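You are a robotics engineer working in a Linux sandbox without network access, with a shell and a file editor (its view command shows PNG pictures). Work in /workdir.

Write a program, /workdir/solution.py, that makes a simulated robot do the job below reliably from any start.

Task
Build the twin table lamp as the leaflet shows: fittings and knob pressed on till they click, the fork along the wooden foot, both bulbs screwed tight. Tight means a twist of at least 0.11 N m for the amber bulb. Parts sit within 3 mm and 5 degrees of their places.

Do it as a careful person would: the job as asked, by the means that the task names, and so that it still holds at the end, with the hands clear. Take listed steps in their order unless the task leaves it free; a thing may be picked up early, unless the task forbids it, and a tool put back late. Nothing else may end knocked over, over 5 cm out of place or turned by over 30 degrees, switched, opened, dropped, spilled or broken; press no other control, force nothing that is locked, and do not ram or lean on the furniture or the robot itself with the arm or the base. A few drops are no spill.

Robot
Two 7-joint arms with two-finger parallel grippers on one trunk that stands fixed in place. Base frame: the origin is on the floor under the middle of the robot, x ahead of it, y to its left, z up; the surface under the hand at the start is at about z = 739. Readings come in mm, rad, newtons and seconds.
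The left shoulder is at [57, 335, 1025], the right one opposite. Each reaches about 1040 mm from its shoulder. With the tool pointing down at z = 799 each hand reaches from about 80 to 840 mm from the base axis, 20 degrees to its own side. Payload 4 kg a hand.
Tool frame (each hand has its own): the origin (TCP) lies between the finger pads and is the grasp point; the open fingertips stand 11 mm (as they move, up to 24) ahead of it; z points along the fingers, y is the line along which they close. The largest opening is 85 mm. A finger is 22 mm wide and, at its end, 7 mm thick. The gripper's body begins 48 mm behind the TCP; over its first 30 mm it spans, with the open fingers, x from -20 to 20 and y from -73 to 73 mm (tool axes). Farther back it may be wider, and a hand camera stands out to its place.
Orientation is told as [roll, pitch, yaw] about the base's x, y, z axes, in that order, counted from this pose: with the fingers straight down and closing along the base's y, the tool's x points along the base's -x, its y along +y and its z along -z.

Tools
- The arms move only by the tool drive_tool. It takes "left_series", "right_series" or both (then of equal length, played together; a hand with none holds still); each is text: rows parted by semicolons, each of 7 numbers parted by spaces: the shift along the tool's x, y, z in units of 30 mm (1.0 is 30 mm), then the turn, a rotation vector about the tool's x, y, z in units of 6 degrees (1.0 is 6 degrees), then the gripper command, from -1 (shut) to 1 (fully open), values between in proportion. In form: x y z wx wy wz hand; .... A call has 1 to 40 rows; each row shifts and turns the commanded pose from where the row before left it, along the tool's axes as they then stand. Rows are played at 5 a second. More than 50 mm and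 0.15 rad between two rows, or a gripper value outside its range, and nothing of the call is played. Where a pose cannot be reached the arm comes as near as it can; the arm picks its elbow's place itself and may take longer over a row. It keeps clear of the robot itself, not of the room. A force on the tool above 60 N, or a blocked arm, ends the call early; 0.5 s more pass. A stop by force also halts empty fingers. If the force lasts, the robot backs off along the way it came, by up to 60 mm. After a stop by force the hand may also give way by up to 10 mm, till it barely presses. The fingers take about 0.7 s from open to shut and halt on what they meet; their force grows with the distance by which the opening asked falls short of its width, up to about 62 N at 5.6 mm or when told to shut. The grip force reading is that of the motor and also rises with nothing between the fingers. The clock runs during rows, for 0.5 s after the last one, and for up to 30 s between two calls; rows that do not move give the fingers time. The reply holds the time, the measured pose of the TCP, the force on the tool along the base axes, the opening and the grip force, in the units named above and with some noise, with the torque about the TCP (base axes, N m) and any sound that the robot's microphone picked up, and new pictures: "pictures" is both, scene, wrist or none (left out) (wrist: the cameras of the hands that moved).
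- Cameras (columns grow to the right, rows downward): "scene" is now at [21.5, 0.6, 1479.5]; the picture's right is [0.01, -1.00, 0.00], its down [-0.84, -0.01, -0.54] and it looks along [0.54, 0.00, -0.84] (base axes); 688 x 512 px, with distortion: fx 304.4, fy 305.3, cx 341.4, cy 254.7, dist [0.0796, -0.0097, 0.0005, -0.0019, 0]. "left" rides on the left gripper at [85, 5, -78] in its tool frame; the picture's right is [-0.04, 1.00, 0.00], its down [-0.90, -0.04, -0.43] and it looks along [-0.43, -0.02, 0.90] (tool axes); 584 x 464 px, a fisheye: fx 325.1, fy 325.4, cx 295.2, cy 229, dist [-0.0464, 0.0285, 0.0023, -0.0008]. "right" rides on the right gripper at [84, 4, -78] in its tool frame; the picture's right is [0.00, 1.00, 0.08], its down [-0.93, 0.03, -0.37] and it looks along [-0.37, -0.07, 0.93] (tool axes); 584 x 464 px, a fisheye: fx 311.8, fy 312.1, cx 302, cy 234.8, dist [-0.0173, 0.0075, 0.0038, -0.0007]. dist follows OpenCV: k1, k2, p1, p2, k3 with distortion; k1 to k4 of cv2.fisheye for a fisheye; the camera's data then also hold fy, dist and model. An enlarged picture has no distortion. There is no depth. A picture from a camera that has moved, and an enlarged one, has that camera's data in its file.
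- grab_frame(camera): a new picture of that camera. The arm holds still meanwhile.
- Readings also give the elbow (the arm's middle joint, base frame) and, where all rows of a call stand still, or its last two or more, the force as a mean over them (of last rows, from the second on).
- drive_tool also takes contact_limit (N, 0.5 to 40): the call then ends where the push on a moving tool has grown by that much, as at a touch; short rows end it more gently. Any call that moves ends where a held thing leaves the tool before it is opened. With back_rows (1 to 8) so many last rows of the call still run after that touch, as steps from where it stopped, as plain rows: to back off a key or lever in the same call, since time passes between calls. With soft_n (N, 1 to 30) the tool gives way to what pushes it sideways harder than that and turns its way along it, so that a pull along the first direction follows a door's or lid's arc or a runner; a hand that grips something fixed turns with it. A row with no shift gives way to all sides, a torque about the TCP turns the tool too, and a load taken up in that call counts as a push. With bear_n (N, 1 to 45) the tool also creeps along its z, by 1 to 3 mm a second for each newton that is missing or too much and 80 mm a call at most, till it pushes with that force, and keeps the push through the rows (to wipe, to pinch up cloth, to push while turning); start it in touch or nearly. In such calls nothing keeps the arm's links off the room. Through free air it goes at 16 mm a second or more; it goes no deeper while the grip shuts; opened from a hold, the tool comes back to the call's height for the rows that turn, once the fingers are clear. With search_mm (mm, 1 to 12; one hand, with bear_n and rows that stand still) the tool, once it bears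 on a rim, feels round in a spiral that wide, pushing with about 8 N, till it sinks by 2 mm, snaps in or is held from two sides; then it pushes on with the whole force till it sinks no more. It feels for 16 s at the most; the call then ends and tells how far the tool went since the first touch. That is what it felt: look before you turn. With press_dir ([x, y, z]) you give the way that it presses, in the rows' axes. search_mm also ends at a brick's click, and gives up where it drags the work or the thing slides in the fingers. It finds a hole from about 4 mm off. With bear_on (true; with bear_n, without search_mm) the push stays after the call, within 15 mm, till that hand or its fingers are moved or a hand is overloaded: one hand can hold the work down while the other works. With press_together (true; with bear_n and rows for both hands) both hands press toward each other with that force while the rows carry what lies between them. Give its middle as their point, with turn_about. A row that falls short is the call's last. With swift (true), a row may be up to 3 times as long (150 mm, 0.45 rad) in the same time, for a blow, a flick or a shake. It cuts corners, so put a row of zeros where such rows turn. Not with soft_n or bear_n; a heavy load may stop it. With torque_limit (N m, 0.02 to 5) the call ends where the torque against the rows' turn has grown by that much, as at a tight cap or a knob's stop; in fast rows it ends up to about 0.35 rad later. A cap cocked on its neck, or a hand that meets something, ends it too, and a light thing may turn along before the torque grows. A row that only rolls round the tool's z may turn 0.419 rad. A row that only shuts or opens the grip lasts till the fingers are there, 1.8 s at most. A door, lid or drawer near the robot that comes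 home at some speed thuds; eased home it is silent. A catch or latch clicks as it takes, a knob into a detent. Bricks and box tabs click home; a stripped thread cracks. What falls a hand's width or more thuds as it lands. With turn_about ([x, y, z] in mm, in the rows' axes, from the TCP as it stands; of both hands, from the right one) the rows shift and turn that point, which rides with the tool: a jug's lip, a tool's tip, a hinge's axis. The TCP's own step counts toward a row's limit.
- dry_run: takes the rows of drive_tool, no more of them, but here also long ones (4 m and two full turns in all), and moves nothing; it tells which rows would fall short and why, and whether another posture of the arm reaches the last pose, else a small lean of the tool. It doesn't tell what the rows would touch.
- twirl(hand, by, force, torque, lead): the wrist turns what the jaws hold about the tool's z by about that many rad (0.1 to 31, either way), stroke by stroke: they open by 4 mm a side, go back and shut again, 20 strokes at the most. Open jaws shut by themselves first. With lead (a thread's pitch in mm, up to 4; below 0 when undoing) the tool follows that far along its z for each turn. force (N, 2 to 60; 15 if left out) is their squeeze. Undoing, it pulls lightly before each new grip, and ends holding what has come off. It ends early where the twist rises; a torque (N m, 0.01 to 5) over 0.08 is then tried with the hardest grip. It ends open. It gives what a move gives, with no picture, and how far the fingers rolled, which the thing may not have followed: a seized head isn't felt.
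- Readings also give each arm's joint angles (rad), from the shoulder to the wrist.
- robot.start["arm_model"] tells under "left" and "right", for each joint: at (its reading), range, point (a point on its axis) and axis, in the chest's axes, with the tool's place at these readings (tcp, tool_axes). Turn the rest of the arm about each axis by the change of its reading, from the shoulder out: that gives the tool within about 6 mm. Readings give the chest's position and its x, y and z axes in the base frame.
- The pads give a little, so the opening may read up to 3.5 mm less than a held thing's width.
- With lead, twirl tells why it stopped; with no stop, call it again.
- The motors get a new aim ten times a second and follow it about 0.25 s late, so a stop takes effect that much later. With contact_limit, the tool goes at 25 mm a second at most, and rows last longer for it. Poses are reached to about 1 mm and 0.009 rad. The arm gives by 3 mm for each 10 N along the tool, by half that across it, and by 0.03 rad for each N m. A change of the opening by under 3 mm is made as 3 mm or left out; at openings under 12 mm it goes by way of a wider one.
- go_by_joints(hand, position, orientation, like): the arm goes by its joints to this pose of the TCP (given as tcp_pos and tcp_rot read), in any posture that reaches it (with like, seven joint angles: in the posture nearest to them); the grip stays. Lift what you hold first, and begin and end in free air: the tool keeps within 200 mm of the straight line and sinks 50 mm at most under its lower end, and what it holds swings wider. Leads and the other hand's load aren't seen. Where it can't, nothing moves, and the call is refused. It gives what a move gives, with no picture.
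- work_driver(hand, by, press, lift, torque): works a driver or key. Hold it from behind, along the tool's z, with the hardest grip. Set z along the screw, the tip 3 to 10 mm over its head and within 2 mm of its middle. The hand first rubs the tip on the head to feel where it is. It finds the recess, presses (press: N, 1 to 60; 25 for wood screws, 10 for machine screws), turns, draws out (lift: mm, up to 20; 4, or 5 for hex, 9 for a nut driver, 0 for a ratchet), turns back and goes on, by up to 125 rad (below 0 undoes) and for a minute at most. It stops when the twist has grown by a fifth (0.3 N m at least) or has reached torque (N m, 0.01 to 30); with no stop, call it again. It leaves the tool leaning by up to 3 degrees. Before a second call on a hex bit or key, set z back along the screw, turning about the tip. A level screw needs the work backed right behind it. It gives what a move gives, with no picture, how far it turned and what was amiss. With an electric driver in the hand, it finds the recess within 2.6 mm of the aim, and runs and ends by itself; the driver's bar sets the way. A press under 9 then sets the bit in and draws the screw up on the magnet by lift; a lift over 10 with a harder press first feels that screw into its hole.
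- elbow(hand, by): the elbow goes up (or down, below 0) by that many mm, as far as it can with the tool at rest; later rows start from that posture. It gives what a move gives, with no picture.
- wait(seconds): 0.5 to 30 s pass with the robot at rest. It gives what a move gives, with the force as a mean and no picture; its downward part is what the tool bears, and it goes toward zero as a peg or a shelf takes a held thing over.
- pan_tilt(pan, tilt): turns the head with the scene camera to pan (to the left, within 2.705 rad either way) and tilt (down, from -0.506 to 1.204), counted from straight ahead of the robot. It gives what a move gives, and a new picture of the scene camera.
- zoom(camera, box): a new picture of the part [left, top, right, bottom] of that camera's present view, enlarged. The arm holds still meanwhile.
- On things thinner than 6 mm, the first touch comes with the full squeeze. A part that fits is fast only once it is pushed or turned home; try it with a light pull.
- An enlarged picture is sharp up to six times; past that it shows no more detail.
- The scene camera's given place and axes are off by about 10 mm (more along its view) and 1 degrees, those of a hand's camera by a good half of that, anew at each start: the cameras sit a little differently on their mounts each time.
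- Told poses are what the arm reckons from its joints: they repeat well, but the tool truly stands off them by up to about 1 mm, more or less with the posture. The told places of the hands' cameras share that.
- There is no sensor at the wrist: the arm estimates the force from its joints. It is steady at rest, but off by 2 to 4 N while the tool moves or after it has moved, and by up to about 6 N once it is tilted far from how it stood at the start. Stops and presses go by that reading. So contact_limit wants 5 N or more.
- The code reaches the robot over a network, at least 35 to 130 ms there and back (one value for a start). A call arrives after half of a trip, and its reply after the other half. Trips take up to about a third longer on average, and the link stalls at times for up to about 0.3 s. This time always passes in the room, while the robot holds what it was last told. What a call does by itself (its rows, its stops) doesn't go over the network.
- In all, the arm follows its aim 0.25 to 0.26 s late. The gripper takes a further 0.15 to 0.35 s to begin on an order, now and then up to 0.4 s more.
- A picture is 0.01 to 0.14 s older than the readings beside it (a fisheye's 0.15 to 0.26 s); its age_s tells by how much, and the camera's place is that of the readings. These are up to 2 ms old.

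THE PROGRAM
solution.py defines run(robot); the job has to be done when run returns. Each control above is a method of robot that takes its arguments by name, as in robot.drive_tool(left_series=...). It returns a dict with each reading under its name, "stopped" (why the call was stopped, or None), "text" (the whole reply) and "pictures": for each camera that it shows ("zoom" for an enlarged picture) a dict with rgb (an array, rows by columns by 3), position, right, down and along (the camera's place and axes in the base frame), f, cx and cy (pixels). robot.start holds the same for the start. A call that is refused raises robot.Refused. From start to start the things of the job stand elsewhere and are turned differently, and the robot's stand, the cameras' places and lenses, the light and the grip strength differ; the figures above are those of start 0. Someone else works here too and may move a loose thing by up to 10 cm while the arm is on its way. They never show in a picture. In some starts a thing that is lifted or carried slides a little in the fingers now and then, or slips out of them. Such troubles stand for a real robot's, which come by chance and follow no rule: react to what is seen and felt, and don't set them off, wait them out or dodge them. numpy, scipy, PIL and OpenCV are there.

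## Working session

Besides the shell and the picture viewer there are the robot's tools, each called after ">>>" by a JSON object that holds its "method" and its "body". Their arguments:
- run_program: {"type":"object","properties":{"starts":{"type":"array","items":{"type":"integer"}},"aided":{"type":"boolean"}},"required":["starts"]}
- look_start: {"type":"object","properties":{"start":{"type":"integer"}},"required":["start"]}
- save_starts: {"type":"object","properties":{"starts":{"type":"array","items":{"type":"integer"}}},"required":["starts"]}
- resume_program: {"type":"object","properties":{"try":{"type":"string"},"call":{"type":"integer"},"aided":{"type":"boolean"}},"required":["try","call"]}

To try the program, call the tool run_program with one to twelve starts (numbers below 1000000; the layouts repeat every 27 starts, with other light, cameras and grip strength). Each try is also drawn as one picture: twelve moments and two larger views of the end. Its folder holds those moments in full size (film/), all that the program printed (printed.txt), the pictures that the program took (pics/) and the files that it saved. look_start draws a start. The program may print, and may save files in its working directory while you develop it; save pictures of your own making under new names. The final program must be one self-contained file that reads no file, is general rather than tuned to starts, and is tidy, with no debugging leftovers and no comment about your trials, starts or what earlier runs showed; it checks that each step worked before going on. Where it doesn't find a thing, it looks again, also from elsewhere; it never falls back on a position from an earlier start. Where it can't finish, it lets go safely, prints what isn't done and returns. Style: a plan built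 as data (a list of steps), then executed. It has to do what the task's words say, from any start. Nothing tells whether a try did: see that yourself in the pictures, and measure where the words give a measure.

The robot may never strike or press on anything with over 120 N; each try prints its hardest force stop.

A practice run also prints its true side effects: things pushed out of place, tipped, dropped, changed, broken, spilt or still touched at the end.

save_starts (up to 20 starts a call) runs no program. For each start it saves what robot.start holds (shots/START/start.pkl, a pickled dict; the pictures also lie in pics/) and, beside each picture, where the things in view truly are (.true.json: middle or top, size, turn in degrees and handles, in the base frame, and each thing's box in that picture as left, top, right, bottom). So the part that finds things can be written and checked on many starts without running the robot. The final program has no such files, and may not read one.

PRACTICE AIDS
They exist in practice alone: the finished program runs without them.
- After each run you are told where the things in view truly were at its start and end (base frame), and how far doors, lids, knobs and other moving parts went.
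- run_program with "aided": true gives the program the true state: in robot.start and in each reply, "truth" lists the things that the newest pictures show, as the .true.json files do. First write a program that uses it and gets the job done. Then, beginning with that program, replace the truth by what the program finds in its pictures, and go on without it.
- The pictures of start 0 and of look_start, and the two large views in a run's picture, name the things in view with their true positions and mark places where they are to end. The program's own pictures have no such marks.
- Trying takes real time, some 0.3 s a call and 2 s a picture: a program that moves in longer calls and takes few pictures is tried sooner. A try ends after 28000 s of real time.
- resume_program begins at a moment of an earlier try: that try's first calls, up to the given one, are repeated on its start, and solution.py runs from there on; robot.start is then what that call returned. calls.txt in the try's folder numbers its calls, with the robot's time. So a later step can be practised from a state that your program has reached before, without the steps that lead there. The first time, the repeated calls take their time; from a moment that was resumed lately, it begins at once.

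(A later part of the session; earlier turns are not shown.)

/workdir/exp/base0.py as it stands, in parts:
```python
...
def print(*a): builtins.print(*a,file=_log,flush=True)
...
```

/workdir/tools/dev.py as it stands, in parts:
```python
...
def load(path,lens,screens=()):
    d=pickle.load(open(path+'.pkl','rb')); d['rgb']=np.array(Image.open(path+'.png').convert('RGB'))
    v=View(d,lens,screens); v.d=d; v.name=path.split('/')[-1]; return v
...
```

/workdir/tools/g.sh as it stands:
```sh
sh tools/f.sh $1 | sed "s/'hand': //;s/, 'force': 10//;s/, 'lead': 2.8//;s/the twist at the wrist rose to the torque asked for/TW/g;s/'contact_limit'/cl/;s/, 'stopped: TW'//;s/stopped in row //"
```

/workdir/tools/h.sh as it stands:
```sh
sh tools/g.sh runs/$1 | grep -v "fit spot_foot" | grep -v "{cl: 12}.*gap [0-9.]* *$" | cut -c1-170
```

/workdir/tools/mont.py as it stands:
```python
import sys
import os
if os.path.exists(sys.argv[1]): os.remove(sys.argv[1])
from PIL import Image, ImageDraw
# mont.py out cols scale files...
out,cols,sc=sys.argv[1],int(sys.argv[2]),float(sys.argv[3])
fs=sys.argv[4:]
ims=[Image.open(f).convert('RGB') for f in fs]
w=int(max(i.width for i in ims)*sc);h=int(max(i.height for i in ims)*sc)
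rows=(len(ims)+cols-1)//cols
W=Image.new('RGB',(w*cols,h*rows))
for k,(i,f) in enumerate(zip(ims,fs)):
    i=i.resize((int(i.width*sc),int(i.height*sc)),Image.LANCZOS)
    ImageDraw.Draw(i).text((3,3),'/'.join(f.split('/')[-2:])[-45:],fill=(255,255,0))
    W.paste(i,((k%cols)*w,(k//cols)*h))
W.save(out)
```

```bash
cd /workdir && for s in 109 113 115 117 118 112; do echo "== $s"; grep -E "^(DROP|TRUTH)" runs/036_start$s/log.txt | paste - - | cut -c1-190; done; sh tools/h.sh 036_start117 | grep -v "^found [^k]" | sed -n 1,60p | cut -c1-140
```

```text
== 109
DROP knob [583.3 -36.9 798. ]	TRUTH [('black dimmer knob', [583.0, -37.0, 786.0], 0)]
DROP stem [521.3 -8.4 807.9]	TRUTH []
== 113
DROP knob [497.7 122.2 810. ]	TRUTH [('black dimmer knob', [247.0, 66.0, 5.0], 0)]
== 115
DROP knob [401.7 0.8 789.9]	TRUTH [('black dimmer knob', [387.0, 22.0, 779.0], 90)]
DROP stem [438.4 58.2 799.1]	TRUTH []
== 117
DROP knob [440.7 112.9 815.9]	TRUTH [('black dimmer knob', [443.0, 111.0, 781.0], 0)]
== 118
DROP knob [583.4 -22.9 788.1]	TRUTH [('black dimmer knob', [581.0, -23.0, 776.0], 0)]
DROP stem [481.2 82.2 816.1]	TRUTH []
DROP fork [724.4 98.6 779.1]	TRUTH [('grey pipe fork', [666.0, 125.0, 747.0], 90)]
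DROP cap [547.4 273.6 765.8]	TRUTH [('red end cap', [534.0, 265.0, 743.0], 0)]
DROP holder [490. -185.6 765.7]	TRUTH [('black lamp holder', [471.0, -168.0, 757.0], 36), ('black lamp holder', [771.0, -139.0, 756.0], 0)]
DROP bulb [607.3 81.4 932.7]	TRUTH [('amber bulb', [757.0, -15.0, 748.0], 71), ('amber bulb', [707.0, -253.0, 748.0], 71)]
DROP shade [606.9 3.4 970.3]	TRUTH [('drilled pipe shade', [419.0, 169.0, 767.0], 0), ('drilled pipe shade', [606.0, 3.0, 924.0], 2)]
== 112
DROP knob [788.4 -354. 775.9]	TRUTH [('black dimmer knob', [791.0, -357.0, 756.0], 90)]
DROP stem [414.9 -125.1 829.5]	TRUTH []
DROP fork [459.7 -36.8 888.3]	TRUTH [('grey pipe fork', [455.0, 44.0, 756.0], 90)]
DROP cap [487.9 -86.1 909.4]	TRUTH [('red end cap', [373.0, -191.0, 752.0], 180)]
DROP holder [353.2 -126.7 936.6]	TRUTH [('black lamp holder', [482.0, -155.0, 765.0], 115), ('black lamp holder', [606.0, -335.0, 767.0], 37)]
DROP bulb [426.8 -93. 951.1]	TRUTH [('amber bulb', [655.0, 2.0, 757.0], 71), ('amber bulb', [428.0, -94.0, 961.0], 1)]
DROP shade [354.2 -137.1 1012.4]	TRUTH [('drilled pipe shade', [130.0, -107.0, 767.0], 90), ('drilled pipe shade', [724.0, 201.0, 777.0], 0)]
 #1 pan_tilt r {'pan': 0, 'tilt': 0.95} t 1.2 [512.4 -180.1 1016.7] F [-0.2 0.2 0. ] gap 85.1 
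STEP press_on knob call 3 cpu 0
bench [565.2 56.3 741.5] 0.949
fit fit foot [42, 38] d [-0.1 -0.1 0. ] rot [0. 0. -0.1] m 0.82
fit update knob [36, 60] d [1.3 -1.6 -0.4] rot [-0.2 -2.4 -0. ] m 0.03
way 207 left cost 1.5 width 27 lean 8 8 [696.7 15.5 770.5] [506.3 78.8 804. ]
fit sight knob [66] d [-0.1 0.2 -0. ] rot [0. 0. 0.] m 0.85
fit sight knob [68] d [-0.2 -0.1 -0. ] rot [0. 0. 0.] m 0.86
 #69 l {cl: 8} t 174.1 [697. 14.7 770.1] F [1. -0.5 0. ] gap 38.8 
fit sight_load knob [73] d [0.4 0.3 0.7] rot [-0. 0.2 0. ] m 0.82
DROP knob [440.7 112.9 815.9]
 #77 wait r {'seconds': 3} t 190.0 [469.5 -559.6 1020.9] F [-0.3 -0.3 -1.1] gap 85.1 
TRUTH [('black dimmer knob', [443.0, 111.0, 781.0], 0)]
TROUBLE the knob slipped out of the fingers
TROUBLE the lamp has been moved
fit fit foot [110, 133] d [0.4 0.3 0. ] rot [0. 0. 1.] m 0.65
fit update knob [110, 133] d [2. -1.2 -0.5] rot [-1.9 0.9 -0. ] m 0.16
way 3 None
way 3 None
way 3 right cost 8.5 width 27 lean 0 0 [438.6 107.2 797. ] [393.3 -81.2 769.7]
way 3 right cost 8.4 width 27 lean 0 0 [438.6 107.2 797. ] [389.4 -78.2 769.7]
way 3 None
fit sight knob [138] d [-2.1 -1.3 -0. ] rot [0. 0. -0.8] m 0.44
fit sight knob [140] d [-0.9 -0.2 -0. ] rot [-0. 0. 6.3] m 0.51
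 #141 r {cl: 8} t 341.5 [435.9 104.6 797.4] F [-1.7 -0.5 0.6] gap 39.1 
fit sight_load knob [144] d [0. -0.4 0.1] rot [-0. -0.1 0. ] m 0.50
fit sight_load knob [144] d [-5.4 -0.6 -8. ] rot [-0. 22.1 -0. ] m 0.35
 #151 r {cl: 5} t 359.0 [393.1 -81.7 768.6] F [-1.3 0.3 -0.6] gap 26.2 
way 34 None
way 34 right cost 9.9 width 27 lean -30 60 [391.4 -88.4 770.4] [410. -210.6 764.2]
way 34 right cost 0.1 width 27 lean 0 0 [393.4 -81.2 769.7] [393.4 -81.2 769.7]
way 34 right cost 0.1 width 27 lean 0 0 [393.4 -81.2 769.7] [389.5 -78.2 769.7]
way 34 None
fit sight knob [159] d [-0.5 -4.1 0. ] rot [0. 0. -1.] m 0.50
fit sight knob [161] d [0.3 -0.1 0. ] rot [-0. 0. -1.] m 0.40
 #162 r {cl: 8} t 381.3 [390.3 -92. 770.8] F [-0.7 0. -1.1] gap 39.1 
fit sight_load knob [165] d [-0. -0.9 -0.1] rot [-0. 0.1 -0. ] m 0.52
fit sight_load knob [165] d [2. -0.8 5.9] rot [-0. 23. -0.] m 0.57
 #172 r {cl: 12} t 400.7 [415.9 230.6 824.3] F [-1.4 -0.1 0.4] gap 0.0 6 (right hand): the held thing left the tool 
TROUBLE the knob slipped out of the fingers
fit fit foot [216, 220] d [0.3 0.4 0. ] rot [0. 0. 0.1] m 0.65
fit update knob [216, 220] d [0.7 2.2 -1. ] rot [2.6 1.8 0. ] m 0.05
way 265 left cost 1.2 width 27 lean 0 0 [383.8 293.5 769.3] [464. 110.4 802.8]
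fit sight knob [224] d [-0.4 0.3 0. ] rot [0. 0. 0.] m 0.81
fit sight knob [226] d [0. -0.1 0. ] rot [0. 0. 0.] m 0.81
 #227 l {cl: 8} t 542.3 [383.2 293.5 768.2] F [1.8 2.1 -2.5] gap 39.5 
fit sight_load knob [231] d [0.2 0.5 0.1] rot [0. 0.1 -0. ] m 0.84
fit sight_load knob [234] d [-0. 0.1 0. ] rot [0. 0.1 -0. ] m 0.84
fit sight_seat foot [235] d [-0.4 -0.1 -0.1] rot [0. 0. -0.] m 0.75
fit sight_load knob [237] d [-0.3 -0.2 -0.2] rot [-0. 0. -0.] m 0.83
fit sight_seat foot [235, 238] d [-0.4 -0.2 -0.3] rot [0. 0. -0.] m 0.75
togo 14.9 side [-0.6 -0.2]
 #240 l {cl: 6} t 558.0 [464. 109.9 813.4] F [1.6 0.8 -1.2] gap 25.5 5 (left hand): TOUCH 
togo 10.8 side [-0.1 0.1]
 #242 l {'bear_n': 20} t 560.5 [464.9 109.3 813.5] F [-2.8 2.4 19.5] gap 25.5 
 #243 l {'bear_n': 1} t 562.3 [464.2 109.5 813.4] F [0.3 0.9 3.1] gap 25.5 
togo 10.8 side [0.3 0.3]
 #244 l {'bear_n': 9, 'search_mm': 3} t 579.1 [467. 109.8 813.2] F [-1.1 3.6 9.3] gap 25.5 ['the left tool went since the first touch: [2.9,
 #245 l {'bear_n': 1} t 581.0 [466.6 108.7 813.3] F [2.6 2. 1.2] gap 25.5 
togo 10.7 side [2.9 -0.2]
```

```bash
cd /workdir && R=runs/036_start117; python tools/mont.py /tmp/m.png 4 0.45 $R/v068.png $R/v138.png $R/v161.png $R/v226.png; grep "found knob" $R/log.txt | head -4; cat src/45_search.py
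```

```text
found knob [698.4 14.5 749.7] 0 0.85
found knob [443.5 111.4 782. ] 90 0.38
found knob [383.8 293.5 750.8] 0 0.61
found knob [410.3 -196.2 751.7] 0 0.75
# ---------------------------------------------------------------- searching the table

def overlaps(shape, pose, things):
    """Whether much of the shape lies in or on one of the (shape, pose) things."""
    points = apply(pose, shape.skin(5)[0])
    return any(other.encloses(apply(inverse(at), points), 2).mean() > 0.3 for other, at in things
               if length(apply(at, other.middle) - points.mean(0)) < other.radius + shape.radius)


class Volume:
    """What wide pictures from many sides show of the space over the table, on a raster."""
    CELL, COUNT = 5.0, (181, 281, 32)

    def __init__(self, views, table):
        self.views, self.table = views, table
        self.corner = np.array([200, -700, table + self.CELL / 2])
        self.seen = self.gather(np.float32(view.clear) for view in views)
        self.shares = {}

    def gather(self, images):
        total = np.zeros(self.COUNT, np.float32)
        for view, image in zip(self.views, images):
            camera = np.array([[view.f, 0, view.centre[0]], [0, view.f, view.centre[1]], Z]) @ inverse(view.pose)[:3]
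            for level in range(self.COUNT[2]):
                plane = frame(Y * self.CELL, X * self.CELL, Z, self.corner + Z * self.CELL * level)[:, [0, 1, 3]]
                total[..., level] += cv2.warpPerspective(image, camera @ plane, self.COUNT[1::-1],
                                                         flags=cv2.INTER_LINEAR | cv2.WARP_INVERSE_MAP)
        return total

    def share(self, colour):
        """For each cell, the share of the pictures that show this colour there."""
        if colour not in self.shares:
            self.shares[colour] = self.gather(view.likeness(colour) for view in self.views) / (self.seen + 0.5)
        return self.shares[colour]

    @cached_property
    def solid(self):
        """The cells through which hardly any picture shows the table, as far as they stand on it."""
        return np.cumprod(self.share("table") * (self.seen + 0.5) < 0.6 + 0.08 * self.seen, 2).astype(bool)

    @cached_property
    def backdrop(self):
        """Where the table ends or something as large as a leaflet covers it."""
        return ndimage.maximum_filter(ndimage.minimum_filter(self.solid[..., 0], 33), 35)

    def heights(self):
        """How high things stand over each cell of the table. Tape is left out, and the leaflets lean back."""
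        heights = self.solid.sum(2) * self.CELL
        heights = np.where(heights > 35, heights, ndimage.grey_opening(heights, 4))
        return np.where(self.backdrop, np.cumsum(self.backdrop, 0) * self.CELL * 1.6, heights)

    def hunches(self, shape, turns, screens):
        """Poses, turned in one of the given ways, at which the shape's colours fill it and end at its sides."""
        points, normals, colours = (values[::len(values) // 150 + 1] for values in shape.skin(5))
        outer = (((points - shape.middle) * normals).sum(1) > 0) & (shape.distance(points + 8 * normals) > 6)
        names, numbers, counts = np.unique(colours, return_inverse=True, return_counts=True)
        shares = np.pad([self.share(name) for name in names], [(0, 0)] + [(25, 25)] * 3, "edge")
        strides = np.array(shares.strides) // shares.itemsize
        filled = ndimage.uniform_filter(self.share(names[counts.argmax()]), (int(shape.radius / 8),) * 2 + (1,))
        cells = np.argwhere((filled > 0.35) & ~self.backdrop[..., None])
        rise = (cells[:, 2] + 0.5) * self.CELL + shape.lowest(turns[0] @ shift(-shape.middle))
        cells = cells[(rise > -4) & (rise < 40)]
        for other, pose in screens:
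            local = apply(inverse(pose), self.corner + cells * self.CELL)
            taken = length(local - other.middle) < other.radius + 4
            taken[taken] = other.encloses(local[taken], 4)
            cells = cells[~taken]
        scores, places = np.zeros((len(cells), len(turns)), np.float32), cells @ strides[1:]
        for column, turned in zip(scores.T, turns):
            for depth, weight, used in ((-2, 1.5, slice(None)), (8, -1, outer & (abs(normals @ turned[2, :3]) < 0.7))):
                steps = np.round(apply(turned, points - shape.middle + depth * normals) / self.CELL).astype(int)
                offsets = (np.column_stack([numbers, steps + 25]) @ strides)[used]
                column += weight * sum(shares.ravel()[offset:].take(places) for offset in offsets) / len(offsets)
        for _ in range(5 if len(turns) > 1 else 10):
            if scores.size and scores.max() > 0.4:
                best = scores.max(1).argmax()
                for way in np.argsort(-scores[best])[:4]:
                    yield shift(self.corner + cells[best] * self.CELL) @ turns[way] @ shift(-shape.middle)
                scores[length((cells - cells[best])[:, :2]) * self.CELL < 0.8 * shape.radius] = 0

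    def views_of(self, point, screens=()):
        """The nearest pictures that show the point."""
        views = [view for view in self.views if in_sight(point[None], view, screens)[0]]
        return sorted(views, key=lambda view: length(view.eye - point))[:8]

    def find(self, kind, shape, screens):
        """The pose of one more part of this kind, and how well the pictures bear it out."""
        rough = []
        for tilt in REST_TILTS[kind]:
            for pose in self.hunches(shape, rest_turns(kind, tilt), screens):
                views = self.views_of(apply(pose, shape.middle), screens)
                if len(views) > 1 and not overlaps(shape, pose, screens):
                    rough.append((*best_shift(shape, pose, views, grid(*[spaced(-4, 4, 2)] * 3), 1.5), views))
        fits = [(None, 0.0)]
        for pose, _, views in sorted(rough, key=lambda fit: -fit[1])[:6]:
            pose, support = refine(shape, pose, views, freedom(3, 3, 3, 0, 0, 0.2), screens, (shape.radius / 20, 2, 1.5, 1.2))
            odd = int(pose[2, 2] < -0.9) + (kind != "fork" and abs(shape.lowest(pose) - self.table) > 4)
            if not overlaps(shape, pose, screens):
                fits.append((pose, support * np.sqrt(colour_match(shape, pose, views, screens)) * 0.85 ** odd))
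        return best_of(fits)
```

View /tmp/m.png

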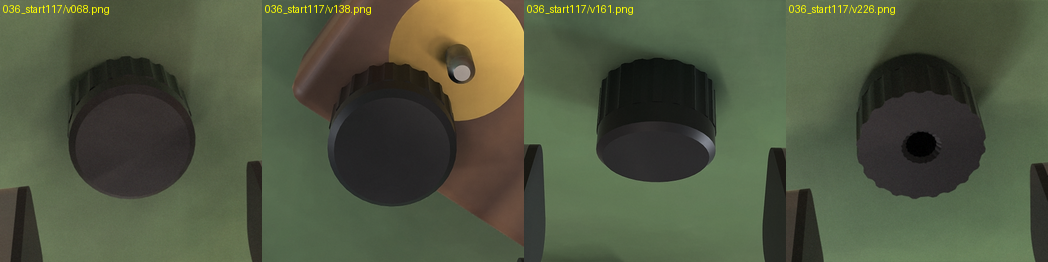

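```bash
cd /workdir && cat src/40_fit.py src/30_view.py
```

```text
# ---------------------------------------------------------------- fitting shapes to pictures

CREDIBLE = 0.38  # the merit from which a fit is believed


def in_sight(points, view, screens):
    """Which of the points lie in the picture with none of the (shape, pose) screens before them."""
    seen = view.shows(points)
    near_robot = sample(view.clear, view.project(points)) < 1
    for things, doubtful in ((screens, True), (view.screens, near_robot)):
        for shape, pose in things:
            back, asked = inverse(pose), seen & doubtful
            if asked.any():
                seen[asked] = ~shape.hides(apply(back, points[asked]), apply(back, view.eye))
    return seen


def seen_outline(shape, pose, view, screens=()):
    """The visible outline: points, tangents, and directions across the line of sight."""
    points, tangents = shape.outline(apply(inverse(pose), view.eye), 1.5 if shape.radius < 30 else 2.5)
    points, tangents = apply(pose, points), tangents @ pose[:3, :3].T
    across = np.cross(tangents, unit(points - view.eye))
    seen = in_sight(points, view, [(shape, pose), *screens]) & (length(across) > 0.25)
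    return points[seen], tangents[seen], unit(across[seen])


def best_shift(shape, pose, views, shifts, slack, screens=()):
    """The pose, among the shifted ones, whose outline lies best on edges, and its score."""
    total, count = np.zeros(len(shifts)), 20
    for view in views:
        points, tangents, _ = seen_outline(shape, pose, view, screens)
        if len(points):
            a, b = unit(view.project(points + 0.1 * tangents) - view.project(points)).T
            blur = min(max(1.0, round(2 * slack / view.grain(points.mean(0))) / 2), 20)
            for some in np.array_split(np.arange(len(points)), len(points) // 100 + 1):
                edges = sample(view.spread_edges(blur), view.project(points[some] + shifts[:, None]))
                total += np.minimum(edges[..., 0] * (b * b - a * a)[some] - edges[..., 1] * (2 * a * b)[some], 1).sum(1)
            count += len(points)
    best = int(np.argmax(total))
    return shift(shifts[best]) @ pose, total[best] / count


def match_edges(shape, pose, view, reach, screens=()):
    """For each outline point: the direction across it, how far that way an edge lies, and its weight."""
    points, tangents, across = seen_outline(shape, pose, view, screens)
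    if not len(points):
        return points, across, np.zeros(0), np.zeros(0)
    grain = view.grain(points.mean(0))
    reach = max(reach, 1.5 * grain)
    steps = np.arange(-int(2 * reach / grain) - 2, int(2 * reach / grain) + 3) * grain / 2
    lines = points[:, None] + across[:, None] * steps[:, None]
    sideways = np.cross(unit(points - view.eye), across)[:, None] * grain
    tone = np.mean([sample(view.tone, view.project(lines + k * sideways)) for k in (-2, 0, 2)], 0)
    slope = length(tone[:, 2:] - tone[:, :-2])
    before, here, after = slope[:, :-2], slope[:, 1:-1], slope[:, 2:]
    weight = edge_weight(here) * (here >= before) * (here > after)
    pick = np.arange(len(points)), np.argmax(weight * here ** 0.3 * np.exp(-(steps[2:-2] / reach) ** 2), 1)
    bend = np.maximum(2 * here - before - after, 1e-6)[pick]
    offset = steps[2:-2][pick[1]] + np.clip((after - before)[pick] / (2 * bend), -1, 1) * grain / 2
    return points, across, offset, weight[pick]


def refine(shape, pose, views, freedom, screens=(), reaches=(2.0, 1.2, 0.8, 0.5)):
    """Fits the pose to edges; returns it with the share of the outline that edges bear out.

    Each row of freedom is a motion (shift, rotation vector) of the size by which the pose may be off.
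    """
    moved, support = np.zeros(len(freedom)), 0.0
    for reach in reaches:
        points, across, offset, weight = map(np.concatenate, zip(*(
            match_edges(shape, pose, view, reach, screens) for view in views)))
        if len(points) < 12:
            return pose, 0.0
        middle = apply(pose, shape.middle)
        slopes = np.hstack([across, np.cross(points - middle, across)]) @ freedom.T
        step = np.zeros(len(freedom))
        for tolerance in reach * np.array([1, 0.6, 0.4, 0.3]):
            trust = weight / (1 + ((offset - slopes @ step) / tolerance) ** 2) ** 2
            step = np.linalg.solve((slopes.T * trust) @ slopes + np.eye(len(step)), (slopes.T * trust) @ offset - moved)
        moved += step
        motion = step @ freedom
        pose = shift(motion[:3]) @ turn(motion[3:], middle) @ pose
        support = float(np.mean(weight * (np.abs(offset - slopes @ step) < max(reach, 0.5))))
    return pose, support


def freedom(*sizes, axes=np.eye(4)):
    """Motions along and about three axes, of the given six sizes."""
    return np.diag(sizes) @ np.kron(np.eye(2), axes[:3, :3].T)


def colour_match(shape, pose, views, screens=()):
    """The share of the shape's visible surface that has its colour in the pictures."""
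    points, normals, colours = shape.skin(4 if shape.radius < 50 else 7)
    points, normals = apply(pose, points), normals @ pose[:3, :3].T
    matches = [np.zeros(1)]
    for view in views:
        seen = (normals * unit(view.eye - points)).sum(1) > 0.3
        seen[seen] = in_sight(points[seen], view, [(shape, pose), *screens])
        matches += [sample(view.likeness(colour), view.project(points[seen & (colours == colour)]))
                    for colour in set(colours[seen])]
    return float(np.concatenate(matches).mean())


def locate(shape, guesses, views, moves, screens=(), span=6.0, plane=(X, Y)):
    """Searches a plane round the guessed poses and fits the best; returns the pose and its merit, from 0 to 1."""
    if not views:
        return guesses[0], 0.0
    step = max(span / 8, 0.7)
    shifts = grid(*[spaced(-span, span, step)] * 2) @ np.array(plane)
    pose, _ = best_of(best_shift(shape, guess, views, shifts, 0.7 * step, screens) for guess in guesses)
    finest = np.clip(1.5 * max(view.grain(apply(pose, shape.middle)) for view in views), 0.5, 1.2)
    pose, support = refine(shape, pose, views, moves, screens, np.geomspace(max(1.5 * step, 1.5), finest, 4))
    return pose, support * np.sqrt(colour_match(shape, pose, views, screens))


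def best_of(fits):
    return max(fits, key=lambda fit: fit[1])


def swivelled(shape, pose, axis, turns):
    """The pose turned about the shape's middle by each of the angles."""
    return [turn(axis * by, apply(pose, shape.middle)) @ pose for by in turns]


# ---------------------------------------------------------------- pictures

# Ranges of redness, blueness and brightness, on a log scale and counted from the table's.
COLOURS = {
    "pale": [(0.05, 0.35), (-0.02, 0.38), (-0.75, 9)],
    "black": [(0.04, 0.38), (-0.05, 0.38), (-9, -0.15)],
    "red": [(0.7, 9), (-0.5, 0.5), (-9, 9)],
    "amber": [(0.38, 0.8), (-9, -0.18), (-1.1, 9)],
    "brass": [(0.1, 0.6), (-9, -0.05), (-0.9, 9)],
    "brown": [(0.31, 0.68), (-0.25, 0.17), (-0.85, 0.2)],
}


class Lens:
    """One of the robot's cameras, with the correction that takes its told pose to its true one."""

    def __init__(self):
        self.fix = np.eye(4)
        self.table_tint = np.zeros(3)


def told_pose(picture):
    pose = frame(picture["right"], picture["down"], picture["along"], picture["position"])
    pose[:3, :3] = Rotation.from_matrix(pose[:3, :3]).as_matrix()
    return pose


def sample(image, pixels):
    """The image's values at an array of pixel positions; zero outside it."""
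    flat = pixels.reshape(-1, 2).astype(np.float32)
    padded = np.resize(flat, (len(flat) // 1000 + 1, 1000, 2))
    values = cv2.remap(image, padded, None, cv2.INTER_LINEAR)
    return values.reshape(-1, *image.shape[2:])[:len(flat)].reshape(pixels.shape[:-1] + image.shape[2:])


class View:
    """An enlarged picture. Screens are the (shape, pose) pairs of the robot that may stand before things."""

    def __init__(self, picture, lens, screens=()):
        self.rgb = np.ascontiguousarray(picture["rgb"], np.uint8)
        self.told, self.lens, self.screens = told_pose(picture), lens, list(screens)
        self.f, self.centre = picture["f"], np.array([picture["cx"], picture["cy"]])
        self.size = np.array(self.rgb.shape[1::-1])

    @property
    def pose(self):
        return self.told @ self.lens.fix

    @property
    def eye(self):
        return self.pose[:3, 3]

    def project(self, points):
        local = apply(inverse(self.pose), points)
        return local[..., :2] / np.maximum(local[..., 2:], 1e-3) * self.f + self.centre

    def shows(self, points):
        pixels = self.project(points)
        return ((pixels > 2) & (pixels < self.size - 3)).all(-1)

    def grain(self, point):
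        """The size of a pixel at that point."""
        return max(apply(inverse(self.pose), point)[2], 1) / self.f

    def on_level(self, pixels, height):
        """Where the rays through the pixels meet a level plane."""
        flat = (np.asarray(pixels, float) - self.centre) / self.f
        rays = np.concatenate([flat, np.ones_like(flat[..., :1])], -1) @ self.pose[:3, :3].T
        return self.eye + rays * (height - self.eye[2]) / np.minimum(rays[..., 2:], -1e-3)

    def silhouette(self, things):
        """A mask of where the (shape, pose) pairs stand in the picture."""
        mask = np.zeros(self.rgb.shape[:2], np.uint8)
        for shape, pose in things:
            for hull in shape.hulls:
                pixels = np.clip(self.project(apply(pose, hull.points[hull.vertices])), -1e4, 1e4).round().astype(np.int32)
                cv2.fillConvexPoly(mask, cv2.convexHull(pixels), 1)
        return mask

    @cached_property
    def clear(self):
        """A mask of the pixels that the robot does not cover."""
        return 1 - cv2.dilate(self.silhouette(self.screens), np.ones((15, 15)))

    @property
    @lru_cache(maxsize=2)
    def tint(self):
        """Redness, blueness and brightness of each pixel."""
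        red, green, blue = cv2.split(np.log(cv2.GaussianBlur(self.rgb.astype(np.float32), (0, 0), 1) + 12))
        return np.dstack([red - green, blue - green, (red + green + blue) / 3])

    @lru_cache(maxsize=16)
    def likeness(self, colour):
        """How well each pixel has the named colour, from 0 to 1."""
        tint = self.tint - np.float32(self.lens.table_tint)
        if colour == "table":
            margin = np.minimum(0.03 + 0.2 * length(self.lens.table_tint[:2]) - length(tint[..., :2]), tint[..., 2] + 1)
        else:
            low, high = np.float32(COLOURS[colour]).T
            redness, *others = cv2.split(np.minimum(tint - low, high - tint))
            glare = self.rgb[..., 0] > 245
            margin = np.min([redness + np.float32(0.25) * glare, *others], 0)
        return np.clip(0.5 + margin / 0.05, 0, 1).astype(np.float32) * self.clear

    @property
    @lru_cache(maxsize=8)
    def tone(self):
        """The picture on a scale on which steps count about alike in dark and bright places."""
        return cv2.GaussianBlur(np.log(self.rgb.astype(np.float32) + 30), (0, 0), 0.8)

    @cached_property
    def edges(self):
        """Thin edges, as vectors of twice their normal's angle, up to 100 long."""
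        gx, gy = (cv2.Sobel(self.tone, cv2.CV_32F, *order) / 8 for order in ((1, 0), (0, 1)))
        double = np.dstack([(gx * gx - gy * gy).sum(2), 2 * (gx * gy).sum(2)])
        strength = np.sqrt(length(double))
        half = np.arctan2(double[..., 1], double[..., 0]) / 2
        normal, pixels = np.dstack([np.cos(half), np.sin(half)]), np.dstack(np.indices(half.shape)[::-1])
        crest = (strength >= sample(strength, pixels + normal)) & (strength >= sample(strength, pixels - normal))
        return np.round(100 * unit(double) * (crest * edge_weight(strength))[..., None]).astype(np.int8)

    @lru_cache(maxsize=12)
    def spread_edges(self, blur):
        return cv2.GaussianBlur(self.edges * np.float32(0.025 * blur), (0, 0), blur)


def edge_weight(strength):
    return strength ** 2 / (strength ** 2 + 0.04 ** 2)
```

```bash
cd /workdir && sh tools/h.sh 036_start112 | sed -n '/DROP holder/,/STEP screw_in first/p' | grep -v "^found [^h]" | grep -v "fit fit foot\|fit follow" | cut -c1-125 | awk 'NR<75 || /TROUBLE|cl: 8|update/' | head -100
```

```text
DROP holder [353.2 -126.7 936.6]
 #684 r t 1463.7 [353.9 -126.1 987.9] F [1.4 -1.2 -0.5] gap 40.5 ['heard: thud']
 #685 wait r {'seconds': 3} t 1467.2 [353.9 -126. 988.1] F [1.5 -1.2 -0.6] gap 40.5 
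TRUTH [('black lamp holder', [482.0, -155.0, 765.0], 115), ('black lamp holder', [606.0, -335.0, 767.0], 37)]
TROUBLE the holder slipped out of the fingers
fit update holder [737, 714] d [3. -0.2 6.8] rot [-0.1 0.5 -0. ] m 0.11
way 33 right cost 1.6 width 28 lean 23 -14 [607.2 -348. 793.5] [429.9 -85.6 946.2]
fit sight holder [745] d [0.6 -0.6 0. ] rot [-0. -0. -0.1] m 0.88
fit sight holder [747] d [0.3 -0.1 -0. ] rot [0. -0. -0.1] m 0.86
 #748 r {cl: 8} t 1606.5 [608.1 -348.7 793.4] F [-0.4 -1.1 -1.4] gap 40.1 
fit sight_load holder [751] d [0.3 0.3 0.7] rot [0.4 0.3 -0. ] m 0.81
fit sight_load holder [754] d [0.1 -0. -0. ] rot [0.3 -0. -0. ] m 0.78
fit sight_seat fork [755] d [-0.4 -0.6 0.2] rot [0. 0. -0.1] m 0.83
fit sight_load holder [757] d [-0.3 -0.3 0.2] rot [0.2 -0. 0. ] m 0.81
fit sight_seat fork [755, 758] d [-0.4 -0.6 0.3] rot [0. 0. -0.2] m 0.80
togo 17.6 side [-0.3 0.1]
 #760 r {cl: 6} t 1622.2 [429.5 -84.5 954.2] F [0.7 -3.5 -1.6] gap 27.9 7 (right hand): TOUCH 
togo 6.8 side [0.7 -0.4]
 #762 r {'bear_n': 14} t 1624.7 [427.2 -83.8 947.8] F [-5.3 -3.9 14.3] gap 27.9 
 #763 r {'bear_n': 22} t 1626.5 [426.8 -83.7 947.4] F [-7. -4.3 21.4] gap 27.9 
 #764 r {'bear_n': 1} t 1628.2 [429.6 -84.8 949.4] F [0.1 -2. 0.3] gap 27.9 
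togo 2.0 side [0.5 -0.2]
fit leave_in_seat holder [767] d [-2. 3.3 2.8] rot [0.8 -3. -0. ] m 0.55
fit sight holder [771] d [-6.1 1.4 -0. ] rot [0. 0. 0.] m 0.68
 #774 r {cl: 8} t 1646.8 [421.3 -85.8 963.7] F [0.6 -1.9 0.3] gap 0.0 15 (right hand): TOUCH 
 #776 r {'bear_n': 25} t 1648.8 [419.5 -84.8 960.1] F [-4.4 -0.9 24.4] gap 0.0 ['heard: snap']
 #777 r {'bear_n': 1} t 1650.5 [420.4 -86. 961. ] F [1.1 -2.1 1.4] gap 0.0 
STEP press_on second holder call 778 cpu 289
TROUBLE no holder is to be seen
fit update holder [832, 817] d [2.9 -1.6 -0.1] rot [-0.1 0.1 -0. ] m 0.13
TROUBLE no holder is to be seen
fit update holder [865, 861] d [-3. 3.4 14.2] rot [0.8 -0.6 0. ] m 0.18
way 4 None
way 4 None
way 4 None
way 4 right cost 13.4 width 20 lean 37 37 [508.1 -169.6 787.4] [425. -285.1 787.4]
way 4 right cost 13.2 width 20 lean 37 37 [508.1 -169.6 787.4] [350. 183.9 787.4]
way 4 right cost 12.4 width 20 lean 37 -28 [508.1 -169.6 787.4] [431.3 -251.3 803.4]
fit sight holder [896] d [1. 0.5 -0. ] rot [-0. 0. 0.5] m 0.84
fit sight holder [898] d [-0.1 -0.2 -0. ] rot [0. 0. -0.] m 0.84
 #899 r {cl: 8} t 1913.4 [507.4 -168.9 787. ] F [1.4 -2.3 -1.3] gap 31.9 
fit sight_load holder [903] d [0.3 0.8 0.7] rot [0.4 -0.7 -0. ] m 0.76
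 #912 r {cl: 5} t 1939.0 [424.3 -286.7 787.1] F [-0.3 0.7 -1.5] gap 19.9 
way 9 None
way 9 None
way 9 None
way 9 left cost 4.9 width 20 lean 23 23 [425. -270.2 789.4] [428.9 -269.4 789.4]
way 9 left cost 4.9 width 20 lean 23 23 [425. -270.2 789.4] [432.5 -267.9 789.4]
way 9 right cost 6.2 width 20 lean -45 21 [425. -286.9 786. ] [335. 204.5 804.3]
fit sight holder [924] d [-1.4 0.9 0. ] rot [0. 0. 0.8] m 0.79
fit sight holder [926] d [0.3 0.4 0. ] rot [-0. -0. 0.2] m 0.72
 #927 l {cl: 8} t 1970.6 [423.7 -269.8 789.4] F [1.7 -0.2 -0.6] gap 31.9 
fit sight_load holder [930] d [0.7 -0.5 1.7] rot [-0. -0.9 -0. ] m 0.59
 #939 l {cl: 5} t 1995.0 [426.9 -269.2 789.4] F [0.8 -0.4 1.5] gap 19.6 
way 11 None
way 11 None
way 11 left cost 8.9 width 28 lean 23 -56 [418.6 -236.8 773.7] [335. 206.4 788.1]
way 11 left cost 4.9 width 20 lean 23 23 [427.6 -269.7 789.4] [428.8 -269.4 789.4]
way 11 left cost 4.8 width 20 lean 23 23 [427.6 -269.7 789.4] [432.4 -267.9 789.4]
way 11 right cost 6.2 width 20 lean -45 21 [432. -285.8 786. ] [335. 204.5 804.3]
fit sight holder [955] d [-1.2 0.9 -0. ] rot [0. 0. -0.1] m 0.68
fit sight holder [957] d [-0. -0.1 0. ] rot [0. 0. -0.] m 0.67
 #958 l {cl: 8} t 2031.0 [416.7 -235.4 772.9] F [0.2 -0.3 -0.2] gap 40.1 
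fit sight_load holder [962] d [0.8 -0.1 -0.3] rot [-0. 1.2 -0. ] m 0.76
 #966 l {cl: 5} t 2050.5 [330. 190.7 775.9] F [-0.7 -0.6 -1.7] gap 27.6 14 (left hand): TOUCH 
way 25 None
way 25 left cost 44.0 width 28 lean 60 -54 [327.5 181.1 767.7] [335. 196.5 793.2]
way 25 left cost 4.7 width 28 lean 37 -41 [328.8 185.9 771.7] [335.5 89.7 792.7]
way 25 left cost 2.1 width 28 lean -23 -23 [330.1 190.9 773.7] [340. 191.5 773.7]
way 25 left cost 2.0 width 28 lean -23 -23 [330.1 190.9 773.7] [351.6 80.4 773.7]
way 25 left cost 6.1 width 20 lean -45 21 [343.3 239.9 786. ] [422.2 -250.2 804.3]
fit sight holder [982] d [-0.2 -1.4 0. ] rot [-0. 0. 0.3] m 0.68
fit sight holder [984] d [-0.2 0. 0. ] rot [0. 0. -0.] m 0.67
 #985 l {cl: 8} t 2083.2 [328.8 184.7 772.2] F [-1.1 -0.8 -1.7] gap 40.5 
 #1025 r {cl: 8} t 2159.6 [319.6 95.7 794.6] F [1.1 -0.4 -0.1] gap 40.5 
 #1057 r {cl: 8} t 2212.4 [549.9 -82.2 968.9] F [0.9 -2.1 0.1] gap 0.0 14 (right hand): TOUCH 
TROUBLE the second holder has not clicked home
fit update holder [1100, 1096] d [0.3 0.5 4.8] rot [1.6 -5.5 -0. ] m 0.78
 #1125 r {cl: 8} t 2357.0 [550.2 -80.6 968.1] F [4.1 -2.5 1.9] gap 0.0 15 (right hand): TOUCH 
TROUBLE the second holder has not clicked home
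fit update holder [1172, 1168] d [0.5 0.3 4.6] rot [2.2 -5.4 0. ] m 0.79
 #1193 r {cl: 8} t 2499.4 [551.1 -79.9 967.2] F [2.4 -3.1 0.6] gap 0.0 15 (right hand): TOUCH 
TROUBLE the second holder has not clicked home
fit update holder [1240, 1236] d [0.5 0.2 4.3] rot [2.1 -5.1 0. ] m 0.80
 #1261 r {cl: 8} t 2643.5 [549.2 -79.8 967.7] F [1.9 -1. 0.2] gap 0.0 16 (right hand): TOUCH 
TROUBLE the second holder has not clicked home
fit update holder [1298, 1294] d [0.5 -0.2 4.3] rot [1.4 -5.1 0. ] m 0.72
 #1327 r {cl: 8} t 2783.7 [549.9 -80.5 968.3] F [-0.4 -1. -1.6] gap 0.0 15 (right hand): TOUCH 
TROUBLE the second holder has not clicked home
fit update holder [1370, 1366] d [0.5 0.3 4.1] rot [1.9 -5.2 -0. ] m 0.79
 #1395 r {cl: 8} t 2930.5 [549.8 -80.1 967.7] F [0.3 -1.9 0.2] gap 0.0 15 (right hand): TOUCH 
```

```bash
cd /workdir && sh tools/h.sh 036_start112 | sed -n '/DROP stem/,/DROP holder/p' | grep -E "STEP|DROP|TROUBLE|heard|bear_n|togo|update|leave_in|cl: 6" | cut -c1-125; grep -c "heard: snap" runs/03[45]_*/log.txt runs/028_*/log.txt | sed 's/runs.//;s/.log.txt//' | tr '\n' ' '
```

```text
DROP stem [414.9 -125.1 829.5]
TROUBLE the stem slipped out of the fingers
fit update stem [306, 283] d [-4. 1.9 19.7] rot [0.9 0.5 0. ] m 0.19
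togo 24.5 side [-0.5 -0.1]
 #371 r {cl: 6} t 834.3 [488.8 -86.9 859.5] F [0.9 -0.9 0. ] gap 19.9 11 (right hand): TOUCH 
togo 1.2 side [0.7 0.1]
 #373 r {'bear_n': 14} t 836.3 [489.1 -86.6 859.4] F [-3.2 -3. 14.4] gap 19.9 
 #374 r {'bear_n': 22} t 838.0 [489.1 -86.6 859.4] F [-3.7 -2.6 21.5] gap 19.9 
 #375 r {'bear_n': 1} t 839.8 [488.9 -86.7 859.4] F [1.3 -1.2 -0.3] gap 19.9 
togo 1.1 side [0.8 -0. ]
fit leave_in_seat stem [378] d [0.2 0.6 0.3] rot [-0.1 0.4 -0. ] m 0.88
 #386 r {'bear_n': 25} t 859.1 [489.1 -85.2 883. ] F [-4.8 -2.5 24.8] gap 0.0 
 #387 r {'bear_n': 35} t 860.8 [490. -85.2 883.4] F [-5.5 -3.7 35.3] gap 0.0 
 #388 r {'bear_n': 45} t 862.6 [490. -85.4 883.4] F [-7.7 -5. 45.1] gap 0.0 
 #389 r {'bear_n': 45} t 864.4 [489.8 -85.5 883.3] F [-7.8 -5. 45.1] gap 0.0 
 #391 r {'bear_n': 1} t 867.9 [488.7 -85.6 883. ] F [-0.2 -1.3 2.1] gap 0.0 
STEP press_on fork call 392 cpu 179
DROP fork [459.7 -36.8 888.3]
 #406 r t 897.0 [458.7 -33. 964.8] F [-0.2 -1. -0.6] gap 31.5 ['heard: thud']
TROUBLE the fork slipped out of the fingers
fit update fork [459, 436] d [1.6 -2.8 -11.6] rot [0.5 -0.6 19.8] m 0.12
togo 23.5 side [0.8 0.2]
 #506 l {cl: 6} t 1113.4 [487.7 -74.3 920. ] F [1.3 -0.9 0.1] gap 19.9 
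togo 6.9 side [0.5 -0.2]
 #508 l {cl: 6} t 1115.0 [487.6 -74.6 915.3] F [1.8 -1.3 0. ] gap 19.9 4 (left hand): TOUCH 
togo 2.3 side [0.6 -0.1]
 #511 l {'bear_n': 14} t 1117.3 [488.6 -74.8 915.1] F [-0.9 1.1 13.6] gap 19.9 
 #512 l {'bear_n': 22} t 1119.0 [488.5 -75.7 914.9] F [-2.2 1.5 22.1] gap 19.9 
 #513 l {'bear_n': 1} t 1120.8 [488.1 -74.8 915.4] F [1.1 -1.6 0.5] gap 19.9 
togo 2.5 side [-0.1 0.5]
fit leave_in_seat fork [516] d [0. 1.5 -9.5] rot [0.2 0.2 19.9] m 0.79
 #524 r {'bear_n': 25} t 1142.4 [490.6 -86.7 925. ] F [-3.1 -3.6 25.7] gap 0.0 
 #525 r {'bear_n': 35} t 1144.1 [490.8 -86.6 925. ] F [-4. -4.5 34.4] gap 0.0 
 #526 r {'bear_n': 45} t 1145.9 [491.5 -86.7 924.9] F [-6.5 -5.4 45.1] gap 0.0 
 #527 r {'bear_n': 45} t 1147.7 [491.8 -86.5 925. ] F [-5.8 -5.1 44.7] gap 0.0 
 #529 r {'bear_n': 1} t 1151.2 [489.1 -87. 925. ] F [0.4 -2.4 1.7] gap 0.0 
STEP press_on cap call 530 cpu 219
DROP cap [487.9 -86.1 909.4]
 #550 r t 1189.5 [488.1 -86. 938.4] F [0.9 -2.2 -0.8] gap 38.8 ['heard: thud']
TROUBLE the cap slipped out of the fingers
fit update cap [603, 580] d [1.9 -1.8 -1.4] rot [-2.1 0.1 0. ] m 0.00
togo 14.7 side [0.1 -0.2]
 #661 r {cl: 6} t 1425.4 [499.8 -91.4 919.2] F [-0.1 -2.9 -0.9] gap 26.8 9 (right hand): TOUCH 
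togo 1.3 side [0.6 -0.5]
 #663 r {'bear_n': 14} t 1427.4 [500.5 -92.1 918.1] F [0.3 -5.6 13.3] gap 26.8 ['heard: snap']
 #664 r {'bear_n': 1} t 1429.2 [499.9 -92.3 917.9] F [1.3 -4.2 1.1] gap 26.8 
togo -0.0 side [1.1 0.1]
fit leave_in_seat cap [667] d [0.4 -0.2 0.1] rot [0.3 0. 0. ] m 0.67
STEP press_on first holder call 667 cpu 259
DROP holder [353.2 -126.7 936.6]
034_start140:6 034_start141:6 034_start162:6 034_start190:6 034_start194:6 034_start83:6 035_start108:6 035_start116:6 035_start146:6 035_start192:6 035_start218:6 035_start83:6 028_start34:6 028_start56:6 028_start83:6 028_start84:6 028_start86:6 028_start89:6 
```

```bash
cd /workdir && R=runs/036_start112; grep -E "fit sight(_load)? stem" $R/log.txt | cut -c1-90; sh tools/h.sh 036_start118 | sed -n '/DROP stem/,/DROP cap/p' | grep -E "STEP|DROP|TROUBLE|heard|found stem|sight.* stem|^way" | cut -c1-125; ls $R | grep -v "^v[0-9]" | tr '\n' ' '; ls $R/pics | head -3; ls $R/pics | wc -l
```

```text
fit sight stem [244] d [1.7 2.4 -0. ] rot [0. 0. 0.] m 0.81
fit sight stem [246] d [0.2 0.1 0. ] rot [0. 0. 0.] m 0.77
fit sight_load stem [250] d [-0.7 0.2 -0.3] rot [0. -0.5 -0. ] m 0.62
fit sight stem [315] d [0.5 -1.1 0. ] rot [-0. 0. -0.1] m 0.85
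fit sight stem [317] d [0.5 0. 0. ] rot [0. -0. 0.1] m 0.85
fit sight_load stem [321] d [-0.1 0.9 -0.5] rot [0. 0.7 0. ] m 0.66
fit sight stem [339] d [-1.5 -3. 0. ] rot [0. 0. -0.2] m 0.95
fit sight stem [341] d [-0.2 -0.3 0. ] rot [-0. 0. 0.] m 0.98
fit sight_load stem [345] d [0.3 0.2 0. ] rot [0. 0.1 -0. ] m 0.77
fit sight stem [354] d [-1.2 2.2 0. ] rot [-0. -0. 0.] m 0.83
fit sight stem [356] d [0.6 0.3 -0. ] rot [-0. -0. 0.] m 0.77
fit sight_load stem [360] d [-0.7 0.4 -0.2] rot [0. -0.7 0. ] m 0.67
fit sight_load stem [363] d [-0.1 0.1 -0.2] rot [-0. -0.2 0. ] m 0.67
fit sight_load stem [366] d [0.1 -0.1 -0.2] rot [-0. 0. -0.] m 0.67
fit sight stem [382] d [0.5 1.4 0. ] rot [0. 0. 0.] m 0.87
DROP stem [481.2 82.2 816.1]
TROUBLE the stem slipped out of the fingers
way 37 None
way 37 right cost 8.7 width 19 lean 38 -52 [450.6 111.9 761.9] [366.8 -170.3 777.3]
way 37 left cost 0.3 width 19 lean 0 0 [467.1 100.7 760.2] [356.8 -205.2 760.2]
way 37 right cost 0.2 width 19 lean 0 0 [467.1 100.7 760.2] [342.4 -73.1 760.2]
fit sight stem [226] d [1. -0.6 0. ] rot [-0. 0. -0.2] m 0.91
fit sight stem [228] d [0. 0.1 0. ] rot [0. -0. 0.1] m 0.91
fit sight_load stem [232] d [0.4 0.5 0.2] rot [0. -0.2 0. ] m 0.67
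 #234 r t 550.0 [366.9 -169.9 893. ] F [3.2 -2.4 -4.5] gap 0.0 33 (right hand): the held thing left the tool ['heard: thud']
TROUBLE the stem slipped out of the fingers
way 54 left cost 9.3 width 19 lean 60 -30 [392.3 -100.5 757.7] [570.2 47.9 815.2]
fit sight stem [292] d [0.9 1. 0. ] rot [-0. 0. -1.1] m 0.87
fit sight stem [294] d [0.3 -0. 0. ] rot [-0. 0. -0.1] m 0.94
fit sight_load stem [299] d [-0.4 -0.8 0. ] rot [0. -0.6 0. ] m 0.78
fit sight_load stem [302] d [0.5 -0. 0.5] rot [0. 0. -0.] m 0.61
fit sight_load stem [305] d [-0.9 0.2 -0.5] rot [-0. -0.4 0. ] m 0.66
fit sight stem [321] d [1.3 -0.7 -0. ] rot [0. 0. 0.] m 0.88
 #326 l {'bear_n': 35} t 747.3 [562.4 36.5 866.6] F [-6.3 3.2 35.4] gap 0.0 ['heard: snap']
STEP press_on fork call 328 cpu 152
way 255 left cost 6.1 width 19 lean 8 8 [723.7 98.1 820.7] [559.7 39.7 897.8]
DROP fork [724.4 98.6 779.1]
TROUBLE the fork slipped out of the fingers
way 16 None
way 16 left cost 13.8 width 19 lean 45 -45 [632.2 140.8 760.9] [362.8 -172.7 802.7]
way 16 left cost 5.0 width 19 lean 0 0 [642.2 136.6 761.6] [343.1 -154.5 761.6]
way 16 left cost 5.0 width 19 lean 0 0 [642.2 136.6 761.6] [336.7 -157.1 761.6]
way 16 None
way 416 left cost 0.3 width 26 lean 0 0 [350.1 -181.3 779.5] [559.1 38.6 871.2]
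fit sight_seat stem [439] d [0.8 -0.9 0. ] rot [0. 0. -0.] m 0.86
fit sight_seat stem [439, 442] d [0.8 -0.9 0. ] rot [0. 0. -0.] m 0.86
 #448 l {'bear_n': 20} t 1006.1 [559.7 38.3 871.3] F [-5.1 4.1 16.4] gap 25.6 ['heard: snap']
STEP press_on cap call 453 cpu 195
way 283 left cost 0.6 width 26 lean 0 0 [547.8 275.6 760.6] [559.9 37.6 899.5]
DROP cap [547.4 273.6 765.8]
bench061.pkl bench1119.pkl bench1187.pkl bench124.pkl bench1255.pkl bench1321.pkl bench1389.pkl bench1483.pkl bench1674.pkl bench1799.pkl bench181.pkl bench1895.pkl bench2011.pkl bench2094.pkl bench2144.pkl bench2198.pkl bench2258.pkl bench2316.pkl bench2366.pkl bench2420.pkl bench310.pkl bench463.pkl bench607.pkl bench741.pkl bench836.pkl bench884.pkl calls.txt film film.png fits.pkl log.txt pics printed.txt solution.py 000_left.json
000_left.png
000_right.json
1938
```

```bash
cd /workdir && R=runs/036_start112; python tools/mont.py /tmp/m.png 3 0.7 $R/v246.png $R/v341.png $R/v378.png
```

```text
(no output)
```

View /tmp/m.png

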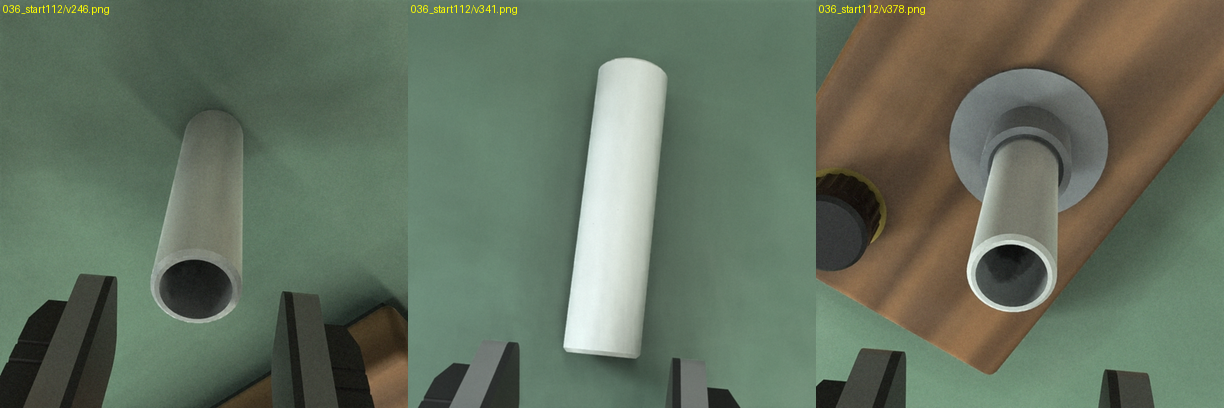

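```bash
cd /workdir && R=runs/034_start190; grep -E "fit (sight|leave_in_seat) shade|found shade|TROUBLE" $R/log.txt | cut -c1-80 | tail -14 | tr '\n' ';'; python - <<'EOF'
import json,glob
t=json.load(open(glob.glob('/workdir/shots/4/pics/*scene.true.json')[0]))
t=t if isinstance(t,list) else t.get('things',t)
print([x for x in t if 'shade' in x['name']][0]);print([x for x in t if 'stem' in x['name']][0])
from collections import Counter
C=Counter()
for f in glob.glob('/workdir/shots/*/pics/*scene.true.json'):
    t=json.load(open(f));t=t if isinstance(t,list) else t.get('things',t)
    for x in t: C[x['name'],round(x.get('tilt',0)/10)*10]+=1
print(sorted(C.items()))
EOF
```

```text
found shade [765.6 222.7 777. ] 0 0.66;fit sight shade [420] d [0.3 -0.3 -0. ] rot [-0. 0. -0.] m 0.65;fit sight shade [422] d [-0.5 0.1 -0. ] rot [-0. 0. -0.] m 0.65;TROUBLE the shade slipped out of the fingers;found shade [661.8 148.3 768.9] 90 0.75;found shade [765.5 222.4 776. ] 0 0.63;fit sight shade [490] d [0.9 -0. -0. ] rot [-0. -0. -0.] m 0.67;fit sight shade [492] d [0. -0.4 -0. ] rot [-0. -0. -0.] m 0.56;fit leave_in_seat shade [510] d [-0. 0.2 -0.4] rot [-0.1 -0.2 0. ] m 0.74;fit sight shade [521] d [0.5 1.3 -0.1] rot [-0. 0. 0.2] m 0.86;fit sight shade [523] d [0.2 -0.2 -0.1] rot [0. 0. 0.] m 0.89;fit sight shade [552] d [-1.1 -0.4 -0. ] rot [0. 0. 0.] m 0.70;fit sight shade [554] d [-0.2 0.2 -0. ] rot [0. 0. 0.] m 0.68;fit leave_in_seat shade [572] d [0.1 -0.6 -0.4] rot [-0.2 0. -0. ] m 0.72;{'name': 'drilled pipe shade', 'centre': [488.0, 148.0, 777.0], 'size': [56.0, 56.0, 70.0], 'yaw': 102.0, 'tilt': 0, 'foot_top_z': [742.0, 812.0], 'box': [298, 295, 325, 331]}
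{'name': 'white stem pipe', 'centre': [569.0, 69.0, 782.0], 'size': [20.0, 19.0, 80.0], 'yaw': -71.0, 'tilt': 0, 'foot_top_z': [742.0, 822.0], 'box': [343, 271, 352, 296]}
[(('amber bulb', 70), 144), (('black dimmer knob', 0), 72), (('black lamp holder', 0), 132), (('black lamp holder', 40), 12), (('blue gland nut', 0), 72), (('cream lamp holder', 0), 27), (('drilled parts block', 0), 69), (('drilled pipe shade', 0), 144), (('four-hole block', 0), 25), (('four-hole block', 180), 22), (('grey pipe fork', 0), 72), (('opal bulb', 0), 68), (('peg block', 0), 5), (('red end cap', 0), 72), (('white cable gland', 0), 72), (('white stem pipe', 0), 72), (('wooden lamp foot', 0), 72)]
```

```bash
cd /workdir && R=runs/034_start190; python tools/mont.py /tmp/m.png 3 0.6 $R/v420.png $R/v521.png $R/v552.png
```

```text
(no output)
```

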